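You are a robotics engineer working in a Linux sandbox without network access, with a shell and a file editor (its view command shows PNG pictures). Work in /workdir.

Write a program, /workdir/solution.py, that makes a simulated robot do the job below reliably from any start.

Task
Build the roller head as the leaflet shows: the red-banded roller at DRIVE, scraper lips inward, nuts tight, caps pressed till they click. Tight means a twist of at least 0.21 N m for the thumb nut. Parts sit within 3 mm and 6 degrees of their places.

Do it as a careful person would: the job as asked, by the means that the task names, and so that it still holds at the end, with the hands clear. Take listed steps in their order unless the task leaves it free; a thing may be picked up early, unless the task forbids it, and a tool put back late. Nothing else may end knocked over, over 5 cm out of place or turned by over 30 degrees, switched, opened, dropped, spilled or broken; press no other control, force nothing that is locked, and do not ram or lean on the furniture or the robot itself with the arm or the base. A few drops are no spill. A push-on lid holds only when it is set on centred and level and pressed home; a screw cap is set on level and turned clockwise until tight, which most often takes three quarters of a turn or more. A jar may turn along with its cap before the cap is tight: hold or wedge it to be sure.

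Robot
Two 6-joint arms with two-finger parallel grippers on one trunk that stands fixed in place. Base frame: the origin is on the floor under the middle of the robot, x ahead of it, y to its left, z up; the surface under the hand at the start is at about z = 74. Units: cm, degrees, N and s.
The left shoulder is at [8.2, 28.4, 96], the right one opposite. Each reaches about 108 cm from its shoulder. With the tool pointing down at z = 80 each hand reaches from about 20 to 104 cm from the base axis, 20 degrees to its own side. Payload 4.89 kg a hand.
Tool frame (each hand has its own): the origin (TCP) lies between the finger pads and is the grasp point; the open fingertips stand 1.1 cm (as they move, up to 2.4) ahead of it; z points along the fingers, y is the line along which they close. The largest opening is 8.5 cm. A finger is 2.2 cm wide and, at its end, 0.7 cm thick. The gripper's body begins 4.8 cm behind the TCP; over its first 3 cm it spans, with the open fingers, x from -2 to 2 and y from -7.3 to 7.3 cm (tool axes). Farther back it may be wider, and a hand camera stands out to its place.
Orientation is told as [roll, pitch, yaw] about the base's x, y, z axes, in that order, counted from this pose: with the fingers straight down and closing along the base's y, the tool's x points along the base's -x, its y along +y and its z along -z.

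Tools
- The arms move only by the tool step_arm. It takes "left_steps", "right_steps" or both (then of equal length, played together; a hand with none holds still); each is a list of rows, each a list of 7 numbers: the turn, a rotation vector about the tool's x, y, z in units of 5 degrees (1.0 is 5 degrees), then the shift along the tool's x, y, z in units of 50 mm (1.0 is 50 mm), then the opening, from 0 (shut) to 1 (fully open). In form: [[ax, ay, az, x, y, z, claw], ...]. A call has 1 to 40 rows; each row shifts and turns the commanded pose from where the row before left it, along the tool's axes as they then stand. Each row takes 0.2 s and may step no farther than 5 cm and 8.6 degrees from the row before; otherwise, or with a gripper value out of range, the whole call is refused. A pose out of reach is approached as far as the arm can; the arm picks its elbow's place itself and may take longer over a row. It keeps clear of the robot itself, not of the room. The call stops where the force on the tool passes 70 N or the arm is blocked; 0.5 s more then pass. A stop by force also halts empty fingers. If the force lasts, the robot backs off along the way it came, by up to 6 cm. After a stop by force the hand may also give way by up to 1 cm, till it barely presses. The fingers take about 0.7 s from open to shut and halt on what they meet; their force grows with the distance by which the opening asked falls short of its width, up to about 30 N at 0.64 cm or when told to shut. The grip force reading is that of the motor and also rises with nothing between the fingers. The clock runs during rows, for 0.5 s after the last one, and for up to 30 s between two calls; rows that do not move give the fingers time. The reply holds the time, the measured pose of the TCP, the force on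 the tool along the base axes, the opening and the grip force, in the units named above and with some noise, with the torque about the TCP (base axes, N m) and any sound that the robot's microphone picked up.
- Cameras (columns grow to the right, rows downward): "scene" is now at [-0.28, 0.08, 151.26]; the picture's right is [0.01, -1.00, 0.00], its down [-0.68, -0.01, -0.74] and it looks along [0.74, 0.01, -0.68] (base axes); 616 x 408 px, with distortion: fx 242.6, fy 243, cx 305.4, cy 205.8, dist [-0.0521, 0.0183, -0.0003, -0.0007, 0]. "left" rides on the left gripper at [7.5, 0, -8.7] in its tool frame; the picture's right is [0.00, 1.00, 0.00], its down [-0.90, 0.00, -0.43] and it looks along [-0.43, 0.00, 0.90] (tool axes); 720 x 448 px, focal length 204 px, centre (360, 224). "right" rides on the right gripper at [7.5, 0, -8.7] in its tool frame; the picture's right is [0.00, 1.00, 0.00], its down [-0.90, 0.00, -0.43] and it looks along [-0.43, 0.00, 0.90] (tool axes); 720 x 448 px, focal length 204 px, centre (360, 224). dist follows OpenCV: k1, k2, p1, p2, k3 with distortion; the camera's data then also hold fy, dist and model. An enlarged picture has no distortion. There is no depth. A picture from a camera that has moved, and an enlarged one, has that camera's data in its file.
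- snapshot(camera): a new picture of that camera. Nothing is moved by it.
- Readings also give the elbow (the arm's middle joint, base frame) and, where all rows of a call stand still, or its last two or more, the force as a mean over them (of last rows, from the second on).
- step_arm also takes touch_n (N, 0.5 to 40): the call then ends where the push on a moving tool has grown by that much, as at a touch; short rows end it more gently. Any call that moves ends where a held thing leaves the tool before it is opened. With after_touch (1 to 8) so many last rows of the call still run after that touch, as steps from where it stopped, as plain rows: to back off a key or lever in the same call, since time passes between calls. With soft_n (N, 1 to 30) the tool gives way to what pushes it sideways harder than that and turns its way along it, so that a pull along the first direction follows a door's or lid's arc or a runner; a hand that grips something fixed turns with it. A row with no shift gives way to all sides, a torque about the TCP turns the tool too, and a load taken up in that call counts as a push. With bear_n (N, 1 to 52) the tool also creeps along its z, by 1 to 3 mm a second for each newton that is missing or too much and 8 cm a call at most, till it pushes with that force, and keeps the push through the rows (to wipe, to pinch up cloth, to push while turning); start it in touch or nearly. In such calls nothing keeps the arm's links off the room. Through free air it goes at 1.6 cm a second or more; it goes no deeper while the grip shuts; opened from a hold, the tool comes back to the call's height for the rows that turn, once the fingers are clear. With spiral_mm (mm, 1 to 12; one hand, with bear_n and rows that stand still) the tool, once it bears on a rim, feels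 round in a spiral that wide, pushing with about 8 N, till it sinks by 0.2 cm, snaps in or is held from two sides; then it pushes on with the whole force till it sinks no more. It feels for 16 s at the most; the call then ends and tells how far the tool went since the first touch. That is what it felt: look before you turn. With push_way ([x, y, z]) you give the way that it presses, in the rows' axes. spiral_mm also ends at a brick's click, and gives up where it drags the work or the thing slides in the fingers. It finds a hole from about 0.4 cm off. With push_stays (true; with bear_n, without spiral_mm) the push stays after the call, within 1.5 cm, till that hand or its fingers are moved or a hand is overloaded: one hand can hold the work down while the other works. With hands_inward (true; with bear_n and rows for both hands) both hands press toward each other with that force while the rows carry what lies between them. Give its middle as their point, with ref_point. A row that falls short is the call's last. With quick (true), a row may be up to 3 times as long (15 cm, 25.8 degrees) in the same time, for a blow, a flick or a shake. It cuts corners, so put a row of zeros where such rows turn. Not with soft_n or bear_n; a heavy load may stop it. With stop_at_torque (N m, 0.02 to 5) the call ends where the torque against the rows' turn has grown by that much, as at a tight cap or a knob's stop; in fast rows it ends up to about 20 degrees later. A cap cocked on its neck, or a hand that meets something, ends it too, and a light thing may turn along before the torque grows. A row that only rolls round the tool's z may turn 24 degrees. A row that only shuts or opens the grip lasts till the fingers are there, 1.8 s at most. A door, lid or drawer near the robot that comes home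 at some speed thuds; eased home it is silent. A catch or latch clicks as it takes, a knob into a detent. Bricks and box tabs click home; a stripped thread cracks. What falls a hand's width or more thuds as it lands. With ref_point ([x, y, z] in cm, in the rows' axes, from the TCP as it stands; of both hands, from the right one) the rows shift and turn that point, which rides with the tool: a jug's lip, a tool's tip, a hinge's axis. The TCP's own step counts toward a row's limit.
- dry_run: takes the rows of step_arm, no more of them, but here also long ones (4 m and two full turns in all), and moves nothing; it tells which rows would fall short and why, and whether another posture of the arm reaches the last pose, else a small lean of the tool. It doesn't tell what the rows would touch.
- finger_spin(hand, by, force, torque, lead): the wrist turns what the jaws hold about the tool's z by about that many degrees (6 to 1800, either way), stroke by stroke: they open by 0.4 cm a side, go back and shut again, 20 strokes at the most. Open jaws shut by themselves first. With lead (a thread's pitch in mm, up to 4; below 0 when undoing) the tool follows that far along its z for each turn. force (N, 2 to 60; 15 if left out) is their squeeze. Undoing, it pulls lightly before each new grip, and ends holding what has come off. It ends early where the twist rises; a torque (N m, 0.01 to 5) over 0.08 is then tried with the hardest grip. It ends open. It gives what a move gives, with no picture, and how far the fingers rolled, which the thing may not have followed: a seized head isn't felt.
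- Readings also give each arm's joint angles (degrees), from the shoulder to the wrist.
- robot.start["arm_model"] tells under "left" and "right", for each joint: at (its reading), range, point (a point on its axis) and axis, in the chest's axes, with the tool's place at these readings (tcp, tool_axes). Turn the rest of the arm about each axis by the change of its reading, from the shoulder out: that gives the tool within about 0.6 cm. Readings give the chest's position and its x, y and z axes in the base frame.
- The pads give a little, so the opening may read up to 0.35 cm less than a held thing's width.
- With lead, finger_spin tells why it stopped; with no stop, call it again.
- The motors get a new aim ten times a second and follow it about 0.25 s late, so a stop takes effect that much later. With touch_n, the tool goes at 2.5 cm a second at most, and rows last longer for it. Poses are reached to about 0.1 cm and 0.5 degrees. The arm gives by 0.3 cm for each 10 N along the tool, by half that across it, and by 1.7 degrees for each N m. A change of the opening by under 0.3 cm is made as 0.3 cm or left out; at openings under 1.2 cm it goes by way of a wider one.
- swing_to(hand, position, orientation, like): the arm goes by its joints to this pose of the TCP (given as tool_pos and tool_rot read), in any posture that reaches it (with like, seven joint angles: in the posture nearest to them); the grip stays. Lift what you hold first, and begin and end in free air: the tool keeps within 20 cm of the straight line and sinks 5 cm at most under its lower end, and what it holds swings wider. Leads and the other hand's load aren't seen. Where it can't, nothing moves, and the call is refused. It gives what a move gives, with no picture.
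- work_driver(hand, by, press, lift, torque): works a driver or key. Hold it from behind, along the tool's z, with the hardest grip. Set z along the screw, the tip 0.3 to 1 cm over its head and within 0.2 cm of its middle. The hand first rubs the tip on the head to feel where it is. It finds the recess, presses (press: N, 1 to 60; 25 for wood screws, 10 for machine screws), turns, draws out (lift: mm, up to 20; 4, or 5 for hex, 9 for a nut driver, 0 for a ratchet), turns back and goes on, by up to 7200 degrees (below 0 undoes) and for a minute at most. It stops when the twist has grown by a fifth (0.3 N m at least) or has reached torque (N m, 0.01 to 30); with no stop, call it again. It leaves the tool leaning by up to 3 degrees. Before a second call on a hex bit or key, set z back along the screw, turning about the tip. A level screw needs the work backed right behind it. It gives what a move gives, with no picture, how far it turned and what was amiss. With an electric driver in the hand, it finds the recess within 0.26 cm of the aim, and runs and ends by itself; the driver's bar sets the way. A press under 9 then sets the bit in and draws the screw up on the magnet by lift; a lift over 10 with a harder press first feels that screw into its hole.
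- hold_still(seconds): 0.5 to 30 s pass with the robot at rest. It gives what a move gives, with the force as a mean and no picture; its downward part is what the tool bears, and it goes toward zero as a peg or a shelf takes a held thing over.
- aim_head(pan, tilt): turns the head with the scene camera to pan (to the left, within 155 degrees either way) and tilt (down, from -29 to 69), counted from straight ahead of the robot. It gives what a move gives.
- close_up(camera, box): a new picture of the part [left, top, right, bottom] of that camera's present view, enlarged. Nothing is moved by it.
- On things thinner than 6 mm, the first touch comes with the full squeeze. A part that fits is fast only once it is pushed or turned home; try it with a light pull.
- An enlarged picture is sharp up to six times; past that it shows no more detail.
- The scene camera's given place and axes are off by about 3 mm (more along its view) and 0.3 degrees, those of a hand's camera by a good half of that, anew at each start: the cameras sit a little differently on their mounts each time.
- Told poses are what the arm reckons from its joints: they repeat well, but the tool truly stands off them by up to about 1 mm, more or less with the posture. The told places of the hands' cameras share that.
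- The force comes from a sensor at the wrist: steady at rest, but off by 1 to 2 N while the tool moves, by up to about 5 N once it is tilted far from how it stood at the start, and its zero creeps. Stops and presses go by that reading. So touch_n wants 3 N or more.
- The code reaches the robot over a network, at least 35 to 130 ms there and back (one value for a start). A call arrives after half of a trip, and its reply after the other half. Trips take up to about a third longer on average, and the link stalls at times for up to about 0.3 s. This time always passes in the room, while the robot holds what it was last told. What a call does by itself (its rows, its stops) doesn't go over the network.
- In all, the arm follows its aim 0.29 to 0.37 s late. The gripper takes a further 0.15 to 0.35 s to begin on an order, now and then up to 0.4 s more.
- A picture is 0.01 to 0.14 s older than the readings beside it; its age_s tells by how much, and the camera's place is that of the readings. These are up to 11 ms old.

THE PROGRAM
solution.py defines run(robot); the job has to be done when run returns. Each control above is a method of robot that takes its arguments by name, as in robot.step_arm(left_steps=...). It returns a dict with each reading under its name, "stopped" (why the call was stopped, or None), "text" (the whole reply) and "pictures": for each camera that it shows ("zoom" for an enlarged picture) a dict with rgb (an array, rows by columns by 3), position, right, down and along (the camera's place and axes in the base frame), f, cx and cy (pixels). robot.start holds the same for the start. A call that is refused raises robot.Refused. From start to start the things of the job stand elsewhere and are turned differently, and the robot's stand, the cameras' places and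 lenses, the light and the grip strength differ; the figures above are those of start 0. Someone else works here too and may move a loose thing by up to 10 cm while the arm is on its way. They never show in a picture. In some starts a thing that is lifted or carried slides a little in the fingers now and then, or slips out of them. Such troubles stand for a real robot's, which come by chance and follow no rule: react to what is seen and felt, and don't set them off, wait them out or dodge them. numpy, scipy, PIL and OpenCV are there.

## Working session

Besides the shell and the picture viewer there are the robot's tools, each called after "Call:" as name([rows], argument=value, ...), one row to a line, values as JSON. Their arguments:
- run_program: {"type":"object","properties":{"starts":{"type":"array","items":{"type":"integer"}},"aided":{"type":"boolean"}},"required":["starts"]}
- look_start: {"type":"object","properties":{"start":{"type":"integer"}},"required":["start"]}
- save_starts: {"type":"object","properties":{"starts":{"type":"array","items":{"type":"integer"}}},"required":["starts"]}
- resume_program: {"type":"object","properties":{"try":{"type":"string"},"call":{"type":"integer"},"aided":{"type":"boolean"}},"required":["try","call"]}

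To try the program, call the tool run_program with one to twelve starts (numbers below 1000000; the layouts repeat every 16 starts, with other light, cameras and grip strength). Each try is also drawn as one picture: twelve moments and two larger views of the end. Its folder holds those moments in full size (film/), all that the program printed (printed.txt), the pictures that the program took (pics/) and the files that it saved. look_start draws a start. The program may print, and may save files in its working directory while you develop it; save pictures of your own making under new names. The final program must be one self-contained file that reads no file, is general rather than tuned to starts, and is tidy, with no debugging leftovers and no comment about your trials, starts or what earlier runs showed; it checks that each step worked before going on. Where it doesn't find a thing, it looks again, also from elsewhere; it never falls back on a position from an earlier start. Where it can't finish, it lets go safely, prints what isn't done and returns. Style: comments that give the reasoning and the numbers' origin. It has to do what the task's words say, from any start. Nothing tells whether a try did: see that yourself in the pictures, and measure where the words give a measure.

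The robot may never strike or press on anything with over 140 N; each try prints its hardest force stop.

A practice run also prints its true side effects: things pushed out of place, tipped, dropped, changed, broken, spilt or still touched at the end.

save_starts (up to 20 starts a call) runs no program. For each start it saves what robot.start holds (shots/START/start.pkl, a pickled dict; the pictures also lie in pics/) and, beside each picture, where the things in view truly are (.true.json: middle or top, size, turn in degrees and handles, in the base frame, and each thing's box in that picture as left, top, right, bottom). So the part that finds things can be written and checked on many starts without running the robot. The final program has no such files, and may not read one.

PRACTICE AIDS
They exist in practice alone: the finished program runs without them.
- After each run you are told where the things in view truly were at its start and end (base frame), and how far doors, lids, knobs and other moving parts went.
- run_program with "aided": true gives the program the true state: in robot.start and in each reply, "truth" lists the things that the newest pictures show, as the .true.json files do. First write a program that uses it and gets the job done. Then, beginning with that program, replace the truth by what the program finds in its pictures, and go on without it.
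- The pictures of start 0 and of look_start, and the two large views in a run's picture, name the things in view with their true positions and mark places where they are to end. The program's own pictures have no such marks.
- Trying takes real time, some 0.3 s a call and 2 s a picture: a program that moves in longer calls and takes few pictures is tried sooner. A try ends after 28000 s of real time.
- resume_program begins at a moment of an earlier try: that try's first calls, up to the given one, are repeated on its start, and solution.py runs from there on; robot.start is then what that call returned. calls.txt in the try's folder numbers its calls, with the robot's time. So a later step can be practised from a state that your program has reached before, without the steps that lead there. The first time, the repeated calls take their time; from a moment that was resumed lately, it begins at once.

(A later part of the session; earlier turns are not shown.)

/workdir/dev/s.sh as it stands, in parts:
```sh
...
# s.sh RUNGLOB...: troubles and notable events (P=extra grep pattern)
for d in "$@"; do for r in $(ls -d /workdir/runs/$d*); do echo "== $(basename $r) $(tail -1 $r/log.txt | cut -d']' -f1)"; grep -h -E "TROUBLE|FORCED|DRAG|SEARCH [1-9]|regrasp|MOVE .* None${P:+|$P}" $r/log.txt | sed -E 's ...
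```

```bash
cd /workdir && cat src/n_work.py | sed -n 1,420p
```

```text
# ---------------------------------------------------------------------------
# Handling the parts
# ---------------------------------------------------------------------------

GIVE = 0.015  # cm that the arm yields sideways to each newton (the robot's own figure)


def following(kind, old, new):
    """The least move that takes a part from one pose to the like of another."""
    if len(kind.same) > 4:  # round, so its turn about its own axis means nothing
        axes = turn_onto(old[:3, 2], new[:3, 2])
        return shift(apply(new, kind.middle)) @ axes @ shift(-apply(old, kind.middle))
    return min(new @ kind.same, key=lambda pose: gap(pose, old)[1]) @ inverse(old)


class Screwing:
    """Runs a nut down stroke by stroke, about its own axis however the tool has to lean."""

    TIGHT = 0.25  # N m: the 0.21 asked for, and more than the 0.03 by which a reading scatters
    AIM = 0.3  # N m: about what the pads can give before they slip

    def __init__(self, eyes, nut, arm, hold, bearings):
        self.eyes, self.nut, self.arm, self.hold, self.bearings = eyes, nut, arm, hold, bearings
        self.twists = [0, 0]

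    @property
    def twist(self):
        """The greatest twist that two readings bear out; one alone may be a jolt."""
        return sorted(self.twists)[-2]

    def tool(self, angle):
        return shift(self.nut.pose[:3, 3]) @ turn(Z, angle) @ self.hold.pose

    def descent(self, angle):
        """How the nut has gone down its thread when a stroke has come to this bearing."""
        return PITCH * (angle - self.bearings[0]) / 360 * Z

    def measure(self, spread):
        """Corrects the nut's place; False if it does not show there."""
        nut = self.nut
        fit = self.eyes.measure(nut, [self.arm.look(nut.hull(), 0.5)], 0.2, stiffness(spread, 0.5))
        nut.pose = placed(nut.pose, fit.pose[:3, 3])
        return fit.score > FAINT

    def spin(self, stop):
        """One quick stroke: whether it met a torque of stop, and the bearing that it reached."""
        arm = self.arm
        free = arm.follow([shift(self.descent(angle)) @ self.tool(angle) for angle in self.bearings],
                          stop_at_torque=stop)
        reached = min(self.bearings, key=lambda angle: gap(self.tool(angle), arm.aim)[1])
        arm.wait(3)
        return not free, reached

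    def heave(self, force, torque):
        """Turns by steps of 2 degrees and reads the twist, from the readings with open fingers.

        A torque stop would come late and then turn back.  Gives the same as spin.
        """
        arm, first = self.arm, len(self.twists)
        for reached in np.arange(self.bearings[0], self.bearings[-1], -2)[1:14]:
            arm.follow([self.tool(reached)] * 3)
            lever = (arm.pose[:3, 3] - self.nut.pose[:3, 3]) / 100
            self.twists.append((arm.torque - torque + np.cross(lever, arm.force - force))[2])
            if self.twist > self.AIM:
                break
        LOG("  twists", np.array(self.twists[first:]))
        return max(self.twists[first:]) > 0.1, reached

    def run(self):
        """Starts and ends with the open fingers round the nut."""
        arm, hold, bearings = self.arm, self.hold, self.bearings
        snug, stop, heaves = False, 0.12, 0
        for _ in range(int(3600 / np.ptp(bearings)) + 12):  # ten turns, where the thread needs about six
            arm.wait(2)
            force, torque = arm.force, arm.torque
            arm.open_to(0)
            if abs(arm.opening - hold.width) > 0.4:
                return
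            if snug:
                snug, reached = self.heave(force, torque)
                heaves += snug
                if not snug:  # the stop was false: the reading also changes as a leaning tool goes round
                    stop = min(stop + 0.04, 0.24)
            else:
                snug, reached = self.spin(stop)
            held = arm.force
            arm.open_to(hold.opening)
            if self.twist > self.AIM or heaves > 3:
                return
            arm.wait(2)
            LOG("  stroke", snug, bearings[0] - reached, "force", held - arm.force, "high", round(self.nut.pose[2, 3], 2))
            # The sideways pull tells how far the axis was missed; half of that is made good.
            missed = GIVE * (held - arm.force) * [1, 1, 0]
            self.nut.pose = shift(missed / 2 + self.descent(reached)) @ self.nut.pose
            arm.follow([self.tool(angle) for angle in bearings[::-1] if angle > reached]
                       + [self.tool(bearings[0])] * 3)
            if not self.measure([0.002, 0.002, 0.1]):  # only its height is taken from the picture
                return
            arm.line(self.tool(bearings[0]))


class Fitter:
    """Builds the roller head."""

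    HOME = 0.25  # a part counts as home within this, a little under the 3 mm asked for

    def __init__(self, robot):
        self.link, self.bench = Link(robot), Bench()
        self.arms = [Arm(self.link, hand, self.bench) for hand in HANDS]
        self.eyes = Eyes(self.link, self.bench, self.arms)
        self.planner = Planner(self.bench, self.arms)
        self.steps = leaflet(self.bench)

    # ----- taking a part -----

    def pick(self, move):
        """Takes a part up; False if, seen from near, it lies so that the move needs planning anew."""
        arm, thing, hold, planned = move.arm, move.thing, move.hold, move.thing.pose
        back = shift(0, 0, -hold.standoff)
        self.eyes.make_way(arm)
        wide = round(min(hold.opening + 2, FULL_OPENING), 1)  # so that the fingers hide less
        arm.spread(wide if arm.gaps([move.pick @ back], wide).min() > 1 else hold.opening)
        arm.travel(move.pick @ back)
        # Anything may have been moved meanwhile, the part or what lies round it.
        self.eyes.glance(arm, thing.middle)
        if thing not in self.bench.things:
            raise Trouble(f"the {thing.kind.name} is no longer where it was")
        view = arm.look(thing.hull(), 0.5)
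        thing.pose = self.eyes.measure(thing, [view], 0.15, stiffness([0.2, 0.2, 0.05], 1)).pose
        tool = following(thing.kind, planned, thing.pose) @ move.pick
        distance, angle = gap(tool, move.pick)
        room = arm.gaps(between(tool @ back, tool, 1), hold.opening, [thing]).min()
        if distance > 1 or angle > 6 or room < -0.08:  # the neighbours' margins cover that much
            LOG("  replan", distance, angle)
            return False
        arm.open_to(hold.opening)
        arm.settle(tool @ back)
        arm.line(tool, 0.5, touch_n=6)
        arm.wait(2)
        LOG("  at", difference(arm.pose, tool) * [10, 10, 10, 1, 1, 1])
        if gap(arm.pose, tool)[0] < 0.3:
            arm.open_to(0)
        LOG("  gripped", arm.opening, hold.width, arm.force, self.link.reply[f"{arm.hand}_grip_force"])
        if not -0.5 < arm.opening - hold.width < 0.3:  # the pads give by up to 0.35 cm
            thing.inspected = False
            arm.withdraw(hold)
            raise Trouble(f"the fingers missed the {thing.kind.name}")
        arm.take(thing)
        up = shift(move.start.rise * Z) @ arm.aim
        if not arm.follow(between(arm.aim, up, 0.5) + [up] * 3, touch_n=15):
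            raise Trouble(f"the {thing.kind.name} did not come up")
        self.check_grasp(arm)
        return True

    def check_grasp(self, arm):
        """Measures how the part really sits in the fingers."""
        thing, shape = arm.load, arm.load.kind.shape
        fit = self.eyes.measure(thing, [arm.look(thing.hull(), 0.5)], 0.3, stiffness(0.3, 3))
        if fit.score < 0.55:
            # Between flat pads it can only have slid along them or swung about the closing line.
            pads, view = arm.pose @ shift(0, 0, fingertip(arm.opening) - 0.8), arm.look(thing.hull(), 2)
            slips = itertools.product((0, -0.7, 0.7), (0, -0.7, 0.7), range(-45, 46, 15))
            guesses = [pads @ shift(x, 0, z) @ turn(Y, swing) @ inverse(pads) @ thing.pose
                       for x, z, swing in slips]
            guesses = [Fit(shape, guess, [view], 0.35, stiffness(0.4, 8), 200).pose for guess in guesses]
            guesses.sort(key=lambda pose: -view.agreement(shape, pose))
            rival = max((Fit(shape, guess, [view], 0.1, stiffness(0.2, 3)) for guess in guesses[:6]),
                        key=lambda fit: fit.score)
            fit = rival if rival.score > fit.score + 0.1 else fit
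            LOG("    regrasp", fit.score, difference(fit.pose, thing.pose))
        if fit.score < (FAINT if thing.kind is NUT else SHOWN):
            raise Trouble(f"the {thing.kind.name} has shifted in the fingers")
        thing.pose, arm.grasp = fit.pose, inverse(arm.pose) @ fit.pose

    def slide(self, thing):
        """Slides a part that cannot be gripped into the open."""
        arm, tool, stroke, run_up = self.planner.sliding(thing)
        LOG("DRAG", thing.kind.name, arm.hand, tool[:3, 3], tool[:3, 2], stroke, run_up)
        way, above = unit(stroke), shift((1.5 + np.ptp(thing.hull()[:, 2]) * (run_up > 0)) * Z)
        thing.slid.append((thing.middle, way))
        self.eyes.make_way(arm)
        arm.spread(0)
        arm.travel(above @ tool)
        arm.settle(above @ tool)
        arm.line(tool, 0.2, touch_n=4)
        path = [arm.aim] * 3 + between(arm.aim, shift(stroke) @ arm.aim, 0.2)
        if run_up:
            arm.follow(path, touch_n=8)  # less than it takes to shift the frame
        else:  # the pads are rubber and the table is smooth, so a light push takes the part along
            arm.follow(path, bear_n=6, push_way=(-tool[2, :3]).tolist())
        moved = max((arm.pose - tool)[:3, 3] @ way - run_up, 0)
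        thing.pose, thing.inspected = shift(moved * way) @ thing.pose, False
        arm.line(shift(1.5 * Z - 0.5 * way) @ arm.aim, 0.5, touch_n=10)

    # ----- putting it down -----

    def put_down(self, arm, places, drops=None):
        """Sets the load down on the handiest of some (pose, cost) pairs."""
        thing = arm.load
        goal, drop = self.planner.landing(arm, places, drops=drops)
        arm.travel(shift(Planner.LIFT * Z) @ goal @ inverse(arm.grasp))
        with contextlib.suppress(Trouble):  # if it cannot be seen, the touch still finds the floor
            self.check_grasp(arm)
        tool = shift(drop * Z) @ goal @ inverse(arm.grasp)
        arm.settle(shift((Planner.LIFT - drop) * Z) @ tool)
        arm.line(shift(-0.15 * (drop == 0) * Z) @ tool, 0.2, touch_n=4)
        arm.wait(2)
        LOG("  put down", drop, difference(arm.pose, tool) * [10, 10, 10, 1, 1, 1], arm.force)
        arm.withdraw(arm.hold)
        thing.pose, thing.inspected = thing.kind.upright(goal), False

    def line_up(self, arm, seat, hover):
        """Measures a seat with the camera that also measures the grasp, so that errors cancel."""
        bench, steady = self.bench, stiffness(0.08, 0.15)
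        mouth = np.concatenate([apply(seat.pose(), 0.7 * circle(8) + height * Z)
                                for height in (seat.depth, seat.depth - 1.5)])
        arm.travel(self.eyes.peephole(arm, hover, mouth))
        self.check_grasp(arm)
        near, wide = arm.look(mouth, 1.5), arm.look(bench.frame.hull())
        if self.eyes.measure(bench.assembly(), [wide], 0.2, steady, bench.standing).score < SHOWN:
            bench.frame.inspected = False
            raise Trouble("the frame has moved")
        fit = self.eyes.measure(bench.frame, [near, wide], 0.2, steady)
        if fit.score > 0.45:  # else too little of it shows to better what is known
            bench.move_frame(fit.pose)
        if seat.shaft:  # it may turn and lean, but stays in its lower bush
            seat.shaft.pose = self.eyes.measure(seat.shaft, [near], 0.1, stiffness(0.02, [0.3, 0.3, 5])).pose

    def fit(self, arm, seat):
        """Takes the load to its seat and lets go of it there."""
        thing, heard, above = arm.load, len(self.link.sounds), shift(seat.rise * Z)
        for _ in range(3):
            goal, drop = self.planner.landing(arm, [(seat.pose(), 0)], seat)
            self.line_up(arm, seat, self.planner.hover(arm, above @ goal))
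            goal = following(thing.kind, goal, seat.pose()) @ goal
            arm.travel(self.planner.hover(arm, above @ goal))
            hold = arm.hold
            with contextlib.suppress(Dropped):  # from here it may well drop into place
                for _ in range(3):  # till it no longer slides in the fingers
                    before = arm.grasp
                    self.check_grasp(arm)
                    arm.settle(self.planner.hover(arm, above @ goal))
                    if gap(before, arm.grasp)[0] < 0.15:
                        break
                hover = arm.aim
                if not self.insert(arm, seat, goal, drop):
                    arm.line(placed(arm.aim, [*arm.aim[:2, 3], hover[2, 3]]), 0.5)
                    self.check_grasp(arm)
                    continue
            landed = thing.kind.upright(thing.pose)
            arm.withdraw(hold)
            if seat.kind is GEAR:  # how its teeth stand matters to the other gear
                thing.pose = placed(landed, goal[:3, 3])
            else:
                thing.pose = following(thing.kind, landed, seat.pose()) @ landed
            seat.part, thing.built = thing, True
            seat.clicked = "snap" in self.link.sounds[heard:]
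            self.check_seat(arm, seat)
            return
        raise Trouble(f"the {seat.name} would not go on")

    def insert(self, arm, seat, goal, drop):
        """Brings the load down from over its seat; False if it will not go."""
        if seat.kind is NUT:  # it meets the thread 0.9 cm short of the plate, and must catch it
            if not self.lower(arm, shift(0.95 * Z) @ goal):
                return False
            arm.follow([turn_about(goal[:3, 3], Z, -angle) @ arm.aim for angle in range(8, 65, 8)])
            return True
        mates = [gear for gear in self.bench.all(GEAR) if gear.built]
        if seat.kind is GEAR and mates:  # on its square but over the other gear, turn teeth to gaps
            if not self.lower(arm, shift(1.7 * Z) @ goal):
                return False
            line = bearing(mates[0].middle - goal[:3, 3])
            phase = 2 * line + TOOTH / 2 - bearing(mates[0].pose[:3, 0]) - bearing(goal[:3, 0])
            twist = turn_about(goal[:3, 3], Z, wrap(phase, TOOTH))
            LOG("  mesh", wrap(phase, TOOTH))
            arm.line(twist @ arm.aim, swing=3)
            arm.wait(3)
            seat.shaft.pose = twist @ seat.shaft.pose
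        return self.lower(arm, shift(drop * Z) @ goal)

    def lower(self, arm, goal):
        """Goes straight down till the load is at a pose's height; False if it stays on a rim."""
        level, free, searches = (arm.aim + goal - arm.aim @ arm.grasp)[2, 3], arm.force, 0
        # No rim is met this near the end; what a firm push leaves of it is pressed home later.
        within = {NUT: 0.22, PLATE: 1.2, SCRAPER: 1.2}.get(arm.load.kind, 0.45)
        for _ in range(12):
            # Aiming 0.3 cm too deep presses it home with about 7 N, as the arm gives.
            arm.line(placed(arm.aim, [*arm.aim[:2, 3], level - 0.3]), 0.25, touch_n=7)
            arm.wait(3)
            felt, short = arm.force - free, arm.pose[2, 3] - level
            LOG("  lowered", difference(arm.pose @ arm.grasp, goal) * [10, 10, 10, 1, 1, 1], felt, arm.torque, bool(self.link.reply["stopped"]))
            if short < (within if searches else 0.22):
                return True
            if np.linalg.norm(felt[:2]) > 2.5:  # more than the sensor's error: its guide pulls it aside
                arm.line(shift(GIVE * felt * [1, 1, 0]) @ arm.aim)
                arm.wait(2)
            elif searches < 4:
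                self.search(arm, searches)
                searches += 1
            else:
                break
        return False

    @staticmethod
    def search(arm, attempt):
        """Feels for the way in, with the load bearing lightly on something."""
        height = arm.pose[2, 3]
        LOG("  SEARCH", attempt)
        if attempt == 0:  # a firmer push, of about 15 N more, for a part that only rubs
            arm.line(shift(-0.45 * Z) @ arm.aim, 0.15)
        elif arm.load.kind in (GEAR, SPROCKET) and attempt != 2:  # corners of a square, or teeth
            pressed = shift(-0.15 * Z) @ arm.aim
            for angle in np.array([1, 2, -1, -2, -3, 3, 4, -4, 0]) * attempt ** 0.5:
                arm.follow([turn_about(arm.load.pose[:3, 3], Z, angle) @ pressed] * 3)
                if arm.pose[2, 3] < height - 0.12:
                    break
        else:
            arm.follow([arm.aim] * 2, bear_n=10, spiral_mm=2 + attempt, push_way=(-arm.pose[2, :3]).tolist())

    def check_seat(self, arm, seat):
        """Looks whether a part is in its seat, and how far it has yet to go down."""
        thing, view = seat.part, arm.look(apply(seat.pose(), seat.kind.hull), 1.0)
        seated, fits = placed(thing.pose, seat.pose()[:3, 3]), []
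        for height in np.arange(0.8 * (seat.kind is NUT), seat.depth + 0.5, 0.5):
            thing.pose = shift(height * Z) @ seated
            fits.append(self.eyes.measure(thing, [view], 0.25, stiffness([0.1, 0.1, 0.25], 3)))
            if fits[-1].score > SURE:
                break
        fit = max(fits, key=lambda fit: fit.score)
        off, tilt = fit.pose[:3, 3] - seated[:3, 3], angle_between(fit.pose[:3, 2], seated[:3, 2])
        if fit.score < 0.35 or np.linalg.norm(off[:2]) > 0.3 or tilt > 6:  # the task's 3 mm and 6 degrees
            seat.vacate()
            thing.pose, thing.inspected = seated, False
            raise Trouble(f"the {seat.name} is not in its place")
        thing.pose = fit.pose if seat.kind in (GEAR, NUT) or off[2] > self.HOME else seated
        seat.done = off[2] < self.HOME and seat.kind is not NUT and (seat.clicked or seat.kind not in CAPS)
        LOG("  seat", seat.name, off * 10, seat.done)

    # ----- making it fast -----

    def press(self, seat):
        """Presses a part home with the fingertips: shut on a cap, else astride its shaft or stud."""
        thing, heard = seat.part, len(self.link.sounds)
        opening = 0.0 if seat.kind in (*CAPS, PLATE) else 1.4
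        top = apply(seat.pose(), Z * (BARREL_TOP if seat.kind in ROLLERS else seat.kind.height))
        rise = max(thing.pose[2, 3] - seat.pose()[2, 3], seat.depth) + 1.5
        ways = self.planner.pressings(top, opening, rise, [thing])
        if not ways:
            raise Trouble(f"no way to press on the {thing.kind.name}")
        _, arm, tool = ways[0]
        self.eyes.make_way(arm)
        arm.spread(opening)
        arm.travel(shift(rise * Z) @ tool)
        arm.settle(shift(rise * Z) @ tool)
        for force in (15, 32) if seat.kind in CAPS else (15,):  # push fits take 30 N at the most
            arm.line(shift(-1.6 * Z) @ tool, 0.15, touch_n=force)
            LOG("  pressed", difference(arm.pose, tool)[:3] * 10, arm.force, self.link.sounds[heard:])
            seat.clicked = "snap" in self.link.sounds[heard:]
            if seat.clicked:
                break
        arm.line(shift(rise * Z) @ tool, 1.0)
        arm.spread(5)
        self.check_seat(arm, seat)
        if not seat.done:
            if thing.pose[2, 3] - seat.pose()[2, 3] > self.HOME:  # it has caught on something: off again
                seat.vacate()
            raise Trouble(f"the {seat.name} did not go home")

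    def tighten(self, seat):
        nut = seat.part
        arm, hold, bearings = self.planner.stroke(nut, seat)
        LOG("STROKES", arm.hand, angle_between(hold.pose[:3, 2], -Z), hold.cost, bearings[[0, -1]])
        screwing, back = Screwing(self.eyes, nut, arm, hold, bearings), shift(0, 0, -hold.standoff)
        self.eyes.make_way(arm)
        arm.spread(hold.opening)
        arm.travel(screwing.tool(bearings[0]) @ back)
        if not screwing.measure(0.1):
            self.check_seat(arm, seat)
        arm.settle(screwing.tool(bearings[0]) @ back)
        arm.line(screwing.tool(bearings[0]), 0.5, touch_n=6)
        screwing.run()
        arm.withdraw(hold)
        LOG("  tight", sorted(screwing.twists)[-3:], nut.pose[2, 3] - seat.pose()[2, 3])
        # A crossed thread is stiff too, so the nut must also be seen to be down on the plate.
        seat.done = screwing.twist > Screwing.TIGHT and nut.pose[2, 3] - seat.pose()[2, 3] < 0.3
        if not seat.done:
            raise Trouble(f"the {seat.name} is not tight")

    # ----- the whole job -----

    def advance(self, seats, attempt):
        """Does the next thing that these seats of one step call for."""
        started = [seat for seat in seats if seat.part]
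        if started:
            (self.tighten if started[0].kind is NUT else self.press)(started[0])
            return
        things, strays = self.eyes.find(seats[0].kind), self.bench.strays()
        for seat, thing in itertools.product(seats, strays):
            if seat.holds(thing):
                seat.part, thing.built = thing, True
                return
        # What has fallen on the frame comes first, or it would be built in.
        things = [thing for thing in strays if thing in things] or strays or things
        wanted = [seat for seat in seats if seat.kind is things[0].kind]
        move = self.planner.next_move(things, wanted) if wanted else self.planner.clearing(things[0])
        if not move and all(thing.inspected for thing in things):
            move = self.planner.unblocking(things)
        thing = move.thing if move else min(things, key=lambda thing: thing.inspected)
        if move: LOG("MOVE" if thing.inspected else "PLAN", thing.kind.name, move.arm.hand, move.seat and move.seat.name, round(move.cost, 1), "lean", round(angle_between(move.pick[:3, 2], -Z)))  # DEV
        if not thing.inspected:
            self.eyes.confirm(thing, attempt)
        elif not move:
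            believed = thing.middle
            self.eyes.confirm(thing, attempt)  # it may only seem to lie badly
            if thing.inspected and np.linalg.norm(thing.middle - believed) < 0.5:
                self.slide(thing)
        else:
            self.carry_out(move)
```

```bash
cd /workdir && cat src/n_work.py | sed -n 420,900p
```

```text
    def carry_out(self, move):
        try:
            if not self.pick(move):
                return
            if move.seat:
                self.fit(move.arm, move.seat)
            else:
                self.put_down(move.arm, [(move.end.pose, 0)])
        except Trouble:
            move.thing.failed.append(move.hold)
            raise

    def recover(self):
        """Frees the hands and takes them out of the way."""
        for arm in self.arms:
            with contextlib.suppress(Dropped):
                arm.escape()
                if arm.load:
                    self.put_down(arm, self.planner.refuges(arm), (0, 0.4, 1, 2, 3))
            arm.park()

    def work(self, seats):
        """Keeps at one step till it is done; False if it will not be."""
        patience, failed = 16, False
        for attempt in range(40):
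            try:
                if failed:
                    self.recover()
                    self.eyes.survey()
                frame, = self.eyes.find(FRAME)
                if not self.eyes.calibrated:
                    self.eyes.calibrate()
                elif failed or not frame.inspected:  # a mishap may have nudged it
                    self.eyes.follow_frame(attempt)
                failed = False
                self.arms[0].wait(1); CHECKPOINT(self)  # DEV
                self.advance([seat for seat in seats if not seat.done], attempt)
            except Exception as trouble:  # whatever it was, the hands must be got clear
                LOG("TROUBLE", trouble, "" if isinstance(trouble, Trouble) else _tb.format_exc())
                print(f"Setback: {trouble}.")
                patience, failed = patience - getattr(trouble, "weight", 1), True
            if patience <= 0 or all(seat.done for seat in seats):
                break
        return all(seat.done for seat in seats)

    def finish(self):
        """Leaves the hands empty and clear, whatever has happened."""
        for attempt in range(4):
                for arm in self.arms:
                    if arm.load and attempt > 1:  # no place was found for it: down till it rests
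                        arm.line(placed(arm.aim, [*arm.aim[:2, 3], self.bench.height]), 0.5, touch_n=5)
                        arm.withdraw(arm.hold)
                self.recover()
                return

    def build(self):
        for seats in self.steps:  # each rests on the one before, so a failed step ends the job
            if not all(seat.done for seat in seats) and not self.work(seats):
                break
        self.finish()
        undone = [seat.name for seats in self.steps for seat in seats if not seat.done]
        print(f"Not done: {', '.join(undone)}." if undone else "The roller head is built.")


def run(robot):
    if fitter := RESUMED(): return fitter.build()  # DEV
    Fitter(robot).build()
```

```bash
cd /workdir && sed -n 505,585p runs/026_start214/log.txt | cut -c1-220
```

```text
[933 t1500 c76]       settle [-1.35  0.31 -0.11 -0.11 -0.02  0.13]
[934 t1502 c76]       settle [ 0.35  0.61 -0.21 -0.11 -0.02  0.13]
[936 t1507 c76]   lowered [ 0.66  0.16 -3.2  -0.11 -0.02  0.03] [0.03 0.01 0.95] [0.   0.05 0.02] False
[936 t1507 c76]   mesh -1.0265538561824314
[940 t1513 c76]   lowered [ 0.45  0.35 -0.2  -0.04 -0.08 -0.94] [-1.06 -0.51  5.54] [0.01 0.1  0.02] False
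[943 t1516 c76]     measure gear score 0.85 share 0.91 mm/deg [ 0.24  0.01 -0.14  0.01  0.   -0.17]
[943 t1516 c76]   seat gear at the DRIVE end [ 0.24  0.01 -0.14] True
[944 t1518 c76] CHECKPOINT
[944 t1518 c77] MOVE sprocket right sprocket at the DRIVE end 1.9 lean 10
[947 t1525 c78]     review sprocket [ 86.68 -49.74  74.47] tilt 0 yaw 90 score 0.70 share 1.00 colour 0.81 worth 13.5 moved [-0.1   0.05  0.06]
[948 t1525 c78]     measure sprocket score 0.83 share 1.00 mm/deg [ 0.15 -0.3  -0.15  0.12  0.05  0.02]
[948 t1525 c78]   replan 0.129168012081216 7.148913641648024
[949 t1526 c78] CHECKPOINT
[949 t1526 c78] MOVE sprocket right sprocket at the DRIVE end 1.9 lean 10
[951 t1527 c78]     review sprocket [ 86.7  -49.68  74.47] tilt 0 yaw 90 score 0.73 share 1.00 colour 0.86 worth 14.7 moved [-0.    0.09  0.01]
[952 t1527 c78]     measure sprocket score 0.82 share 1.00 mm/deg [ 0.08 -0.13 -0.14  0.09  0.01  0.11]
[954 t1530 c78]       settle [ 1.68  0.04 -0.54  0.05  0.07  0.2 ]
[955 t1532 c78]       settle [-0.22 -0.06 -0.64  0.05  0.07  0.2 ]
[956 t1534 c78]       settle [-0.42  0.04  0.16  0.05  0.07  0.2 ]
[958 t1537 c78]   at [-0.08 -0.46  1.92  0.12 -0.    0.22]
[959 t1538 c78]   gripped 2.4 2.4 [0.35 0.18 1.48] 40.8
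[961 t1540 c78]     measure sprocket score 0.70 share 0.63 mm/deg [ 0.17 -0.68 -0.17 -0.09  0.04  0.03]
[963 t1545 c78]     measure sprocket score 0.75 share 0.63 mm/deg [ 0.01 -0.01  0.01 -0.02 -0.05 -0.01]
[965 t1545 c78]     measure frame score 0.60 share 0.98 mm/deg [ 0.18  0.23  0.29  0.01 -0.   -0.14]
[965 t1545 c78]     measure frame score 0.85 share 0.29 mm/deg [ 0.12  0.11  0.05 -0.02  0.03  0.  ]
[965 t1545 c78]     measure drive roller score 0.70 share 0.12 mm/deg [-0.01  0.02 -0.1   0.03 -0.01  1.22]
[967 t1547 c79]     measure sprocket score 0.78 share 0.63 mm/deg [-0.03 -0.01  0.02 -0.02  0.04 -0.01]
[968 t1549 c79]       settle [-1.46 -0.45  0.3  -0.05  0.02  0.16]
[969 t1550 c79]       settle [ 0.24 -0.25  0.3  -0.05  0.02  0.16]
[971 t1556 c79]   lowered [ 0.37  0.05 -0.1  -0.02 -0.08  0.16] [-0.58 -0.34  3.64] [-0.09  0.03  0.01] False
[974 t1559 c79]     measure sprocket score 0.85 share 0.98 mm/deg [ 0.06  0.06  0.1   0.05 -0.13 -0.12]
[974 t1559 c79]   seat sprocket at the DRIVE end [0.06 0.06 0.1 ] True
[975 t1560 c79] CHECKPOINT
[975 t1560 c79] PLAN red cap right red cap at the DRIVE end 2.3 lean 10
[978 t1566 c79]     review red cap [ 69.12 -44.83  74.66] tilt 0 yaw 0 score 0.86 share 1.00 colour 0.94 worth 7.5 moved [ 0.1  -0.31  0.02]
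[978 t1566 c79]     review green cap [ 76.32 -37.26  75.42] tilt 0 yaw 0 score 0.88 share 0.66 colour 0.95 worth 5.2 moved [-0.06  0.01  0.02]
[979 t1567 c79] CHECKPOINT
[979 t1567 c79] MOVE red cap right red cap at the DRIVE end 2.2 lean 10
[982 t1570 c79]     review red cap [ 69.13 -44.8   74.65] tilt 0 yaw 0 score 0.84 share 1.00 colour 0.90 worth 7.4 moved [ 0.01  0.03 -0.01]
[983 t1570 c79]     measure red cap score 0.82 share 1.00 mm/deg [ 0.57 -0.18 -0.88 -0.17 -0.61  0.  ]
[985 t1574 c79]       settle [ 1.47 -0.05  0.27  0.19  0.16  0.21]
[986 t1575 c79]       settle [-0.33 -0.25  0.27  0.19  0.16  0.21]
[988 t1578 c79]   at [-0.56 -0.63  0.35  0.19  0.16  0.21]
[989 t1580 c79]   gripped 1.79 1.8 [-0.19  0.61  0.01] 40.6
[991 t1582 c79]     measure red cap score 0.77 share 0.70 mm/deg [ 0.09 -0.74 -0.01 -0.01 -0.28  0.  ]
[993 t1587 c80]     measure red cap score 0.75 share 0.70 mm/deg [ 0.11  0.02 -0.12 -0.06  0.02 -0.  ]
[995 t1587 c80]     measure frame score 0.60 share 0.97 mm/deg [ 0.36  0.14 -0.27  0.06 -0.06 -0.11]
[995 t1587 c80]     measure frame score 0.86 share 0.29 mm/deg [ 0.25  0.06 -0.49 -0.02  0.03  0.03]
[995 t1587 c80]     measure drive roller score 0.69 share 0.08 mm/deg [ 0.01 -0.02 -0.08  0.05 -0.1  -0.04]
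[997 t1589 c80]     measure red cap score 0.79 share 0.70 mm/deg [ 0.03 -0.01 -0.01 -0.07 -0.06  0.  ]
[998 t1591 c80]       settle [-1.2   0.11  0.47  0.02  0.06  0.18]
[999 t1592 c80]       settle [-0.2   0.11  0.47  0.02  0.06  0.18]
[1001 t1596 c80]   lowered [ 0.32  0.35  2.28  0.05 -0.04  0.18] [-0.03  0.2   0.63] [-0.09  0.04  0.01] False
[1001 t1596 c80]   SEARCH 0
[1004 t1600 c80]   lowered [ 0.51  0.48  1.89  0.1  -0.23  0.18] [-0.18  0.19  8.08] [-0.1  0.   0. ] False
[1005 t1602 c80]   HEARD snap
[1007 t1604 c80]     measure red cap score 0.85 share 1.00 mm/deg [-0.07  0.1   2.77  0.15 -0.61  0.  ]
[1007 t1604 c80]   seat red cap at the DRIVE end [-0.07  0.1   2.77] False
[1008 t1605 c80] CHECKPOINT
[1011 t1610 c80]       settle [-0.09  0.07 -0.31  0.06  0.13  0.06]
[1012 t1615 c80]   pressed [-0.49 -0.03  3.59] [-0.1  0.9  1.3] []
[1013 t1618 c80]   pressed [-0.59  0.17  3.09] [-0.5  0.4 32.6] []
[1016 t1622 c80]     measure red cap score 0.86 share 1.00 mm/deg [-0.17  0.29  2.81  0.09  0.09  0.  ]
[1016 t1622 c80]   seat red cap at the DRIVE end [-0.17  0.29  2.81] False
[1016 t1622 c80] TROUBLE the red cap at the DRIVE end did not go home 
[1025 t1627 c81]     frame frame [90.25 -8.25 75.3 ] tilt 0 yaw -59 score 0.68 share 0.97 colour 0.62 worth 146.0 [ 0.09 -0.01 -0.04]
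[1025 t1627 c81]     review red cap [ 91.49 -10.49  91.62] tilt 1 yaw 31 score 0.63 share 1.00 colour 0.81 worth 4.0 moved [-0.03 -0.09 -0.03]
[1025 t1627 c81]     review green cap [ 76.23 -37.05  75.45] tilt 0 yaw 0 score 0.84 share 1.00 colour 0.96 worth 7.4 moved [-0.1   0.21  0.03]
[1028 t1635 c82]     measure frame score 0.62 share 0.94 mm/deg [-0.14  0.51  0.4   0.03 -0.04 -0.22]
[1029 t1637 c82] CHECKPOINT
[1030 t1638 c82] CHECKPOINT
[1033 t1646 c82]       settle [-0.35 -0.09 -1.31  0.09  0.03  0.03]
[1034 t1648 c82]       settle [-0.55 -0.19 -0.31  0.09  0.03  0.03]
[1035 t1653 c82]   pressed [-0.25 -0.29  2.99] [0.3 0.1 1.9] []
[1036 t1656 c82]   pressed [-0.55 -0.19  2.39] [-0.8 -0.3 30. ] []
[1039 t1660 c82]     measure red cap score 0.88 share 1.00 mm/deg [ 0.17 -0.02  2.29 -0.01  0.01 -0.  ]
[1039 t1660 c82]   seat red cap at the DRIVE end [ 0.17 -0.02  2.29] False
[1039 t1660 c82] TROUBLE the red cap at the DRIVE end did not go home 
[1048 t1665 c83]     frame frame [90.2  -8.24 75.35] tilt 0 yaw -59 score 0.67 share 1.00 colour 0.62 worth 144.5 [ 0.05 -0.06 -0.03]
[1048 t1665 c83]     review green cap [ 76.22 -37.04  75.45] tilt 0 yaw 0 score 0.84 share 1.00 colour 0.96 worth 7.3 moved [-0.1   0.22  0.03]
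[1051 t1673 c83]     measure frame score 0.59 share 1.00 mm/deg [ 0.31 -0.22 -0.14 -0.01 -0.02  0.09]
```

```bash
cd /workdir && for r in runs/026* runs/021*; do echo "== $r"; grep -h -E "cap.*(False|True)$|HEARD|pressed" $r/log.txt | grep -v lowered | head -8 | sed -E 's/ t[0-9]+ c[0-9]+\]/]/; s/ +/ /g; s/ at the (.)[A-Z]* end/-\1/' | cut -c1-90 | paste -sd';'; done
```

```text
== runs/026_start208
[773] seat red cap-D [0.08 0.17 1.75] False;[779] HEARD snap;[779] pressed [0.16 0.26 0.92] [-0.2 0.5 2.3] ['snap'];[782] seat red cap-D [-0.14 -0.1 1.13] True;[810] seat green cap-I [ 0.43 -0.68 1.28] False;[816] HEARD snap;[816] pressed [0.98 0.21 1.51] [-0.4 -0.4 1.8] ['snap'];[819] seat green cap-I [ 0.58 -0.24 0.39] True
== runs/026_start209
[771] seat red cap-D [0.05 0.16 2.48] False;[777] HEARD snap;[777] pressed [0.07 0.47 1.3 ] [ 1.3 0.5 -0.5] ['snap'];[780] seat red cap-D [ 0.16 -0.12 1.49] True;[807] seat green cap-I [ 0.45 -0.15 1.52] False;[812] HEARD snap;[812] pressed [0.77 0.1 0.75] [0.4 0.7 0.7] ['snap'];[815] seat green cap-I [0.48 0.35 0.29] True
== runs/026_start210
[689] seat red cap-D [0.02 0.01 2.32] False;[695] HEARD snap;[695] pressed [ 0.5 -0.17 1.06] [0.1 0.5 2.1] ['snap'];[698] seat red cap-D [0. 0.12 1.15] True;[722] seat green cap-I [0.64 0.31 2. ] False;[728] HEARD snap;[728] pressed [0.11 0.85 0.85] [0.2 0.2 1.7] ['snap'];[731] seat green cap-I [0.38 0.28 0.67] True
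== runs/026_start211
[741] HEARD snap;[745] seat red cap-D [ 0.12 -0.07 1.48] True;[771] HEARD snap;[773] seat green cap-I [0.68 0.3 2.11] True
== runs/026_start212
[835] seat red cap-D [0.05 0.43 2.34] False;[840] HEARD snap;[840] pressed [0.84 0.58 0.93] [-0.2 0.2 1.7] ['snap'];[843] seat red cap-D [0.18 0.07 1.32] True;[868] seat green cap-I [0.48 0.22 1.34] False;[875] HEARD snap;[875] pressed [0.09 0.89 0.14] [-0.6 -0.6 2.2] ['snap'];[878] seat green cap-I [ 0.41 0.42 -0.14] True
== runs/026_start213
[744] seat red cap-D [ 0.47 -0.13 1.66] False;[751] HEARD snap;[751] pressed [0.16 0.15 1.66] [-0.4 1.2 0.5] ['snap'];[754] seat red cap-D [ 0.06 -0.16 0.86] True;[780] seat green cap-I [0.15 0.18 1.33] False;[786] HEARD snap;[786] pressed [ 0.22 -0.27 1.72] [-0.5 0.5 0.6] ['snap'];[789] seat green cap-I [0.77 0.06 0.05] True
== runs/026_start214
[1005] HEARD snap;[1007] seat red cap-D [-0.07 0.1 2.77] False;[1012] pressed [-0.49 -0.03 3.59] [-0.1 0.9 1.3] [];[1013] pressed [-0.59 0.17 3.09] [-0.5 0.4 32.6] [];[1016] seat red cap-D [-0.17 0.29 2.81] False;[1035] pressed [-0.25 -0.29 2.99] [0.3 0.1 1.9] [];[1036] pressed [-0.55 -0.19 2.39] [-0.8 -0.3 30. ] [];[1039] seat red cap-D [ 0.17 -0.02 2.29] False
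== runs/026_start215
[719] seat red cap-D [-0.49 0.25 2.38] False;[725] HEARD snap;[725] pressed [0.46 0.22 0.99] [-0.6 0.4 1. ] ['snap'];[728] seat red cap-D [ 0.15 -0.2 1.28] True;[753] seat green cap-I [-0.05 -0.2 1.66] False;[758] HEARD snap;[758] pressed [0.18 0.42 0.62] [-0.5 0.9 0.4] ['snap'];[761] seat green cap-I [0.45 0.23 0.19] True
== runs/021_start69
[727] seat red cap-D [0.3 0.39 1.41] False;[732] HEARD snap;[732] pressed [0.37 0.33 0.96] [1.4 0.1 2. ] ['snap'];[735] seat red cap-D [ 0.2 -0. 0.65] True;[761] seat green cap-I [0.11 0.37 1.55] False;[766] HEARD snap;[766] pressed [0.59 0.66 0.96] [1. 0. 2.] ['snap'];[769] seat green cap-I [ 0.76 0.49 -0.05] True
== runs/021_start70
[1067] seat red cap-D [0.1 0.24 2.02] False;[1073] HEARD snap;[1073] pressed [-0.11 -0.51 1.33] [0.1 0.5 2.9] ['snap'];[1076] seat red cap-D [0.19 0.14 0.97] True;[1100] seat green cap-I [0.95 0.36 1.83] False;[1105] HEARD snap;[1105] pressed [ 0.21 -0.36 1.47] [0.3 0. 2.7] ['snap'];[1108] seat green cap-I [0.43 0.16 0.89] True
== runs/021_start72
[863] seat red cap-D [0.55 0.22 1.96] False;[869] HEARD snap;[869] pressed [0.74 0.37 0.87] [-0.4 -2.5 2. ] ['snap'];[872] seat red cap-D [ 0.61 -0.15 0.91] True;[897] seat green cap-I [0.56 0.31 1.01] False;[902] HEARD snap;[902] pressed [ 0.04 -0.57 0.68] [ 0. -1.6 2. ] ['snap'];[905] seat green cap-I [ 0.77 0.2 -0.12] True
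== runs/021_start73
[760] seat red cap-D [-0.22 0.01 2.12] False;[766] HEARD snap;[766] pressed [-0.21 0.01 1.26] [-1.2 2.3 0.4] ['snap'];[769] seat red cap-D [ 0.13 -0.05 1.07] True;[793] seat green cap-I [0.3 0.63 1.1 ] False;[799] HEARD snap;[799] pressed [-0.1 0.36 0.62] [-1.4 2.5 0.7] ['snap'];[802] seat green cap-I [0.59 0.18 0.12] True
== runs/021_start75
[961] seat red cap-D [-0.08 -0.26 2.53] False;[969] HEARD snap;[969] pressed [-0.55 -0.12 1.15] [-0.2 0.2 2.7] ['snap'];[972] seat red cap-D [-0.1 -0.16 1.3 ] True;[996] seat green cap-I [0.4 0.14 1.13] False;[1004] HEARD snap;[1004] pressed [0.46 0.45 0.4 ] [0.3 0.2 1.7] ['snap'];[1007] seat green cap-I [ 0.45 0.42 -0.17] True
== runs/021_start77
[946] seat red cap-D [-0.14 0.15 2.52] False;[954] HEARD snap;[954] pressed [-0.88 0.43 2.31] [1.1 1. 1. ] ['snap'];[957] seat red cap-D [0.25 0.23 1.23] True;[983] HEARD snap;[985] seat green cap-I [0.37 0.15 1.91] True
== runs/021_start78
[505] HEARD thud;[910] seat red cap-D [-0.27 0.35 2.66] False;[915] HEARD snap;[915] pressed [0.18 0.49 1.39] [-0.8 -0.6 2.2] ['snap'];[918] seat red cap-D [-0.17 0.36 1.37] True;[946] seat green cap-I [ 0.01 -0.05 2.2 ] False;[951] HEARD snap;[951] pressed [-0.27 -0.7 1.63] [-0.7 0.4 1.9] ['snap']
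== runs/021_start79
[778] seat red cap-D [-0.12 0.5 2.08] False;[783] HEARD snap;[783] pressed [ 0.61 -0.05 0.67] [-0.5 -0.5 2.2] ['snap'];[786] seat red cap-D [-0.08 0.24 0.85] True;[811] seat green cap-I [0.64 0.38 1.48] False;[816] HEARD snap;[816] pressed [ 0.14 -0.72 0.42] [0.3 0.4 2.7] ['snap'];[819] seat green cap-I [0.83 0.42 0.1 ] True
```

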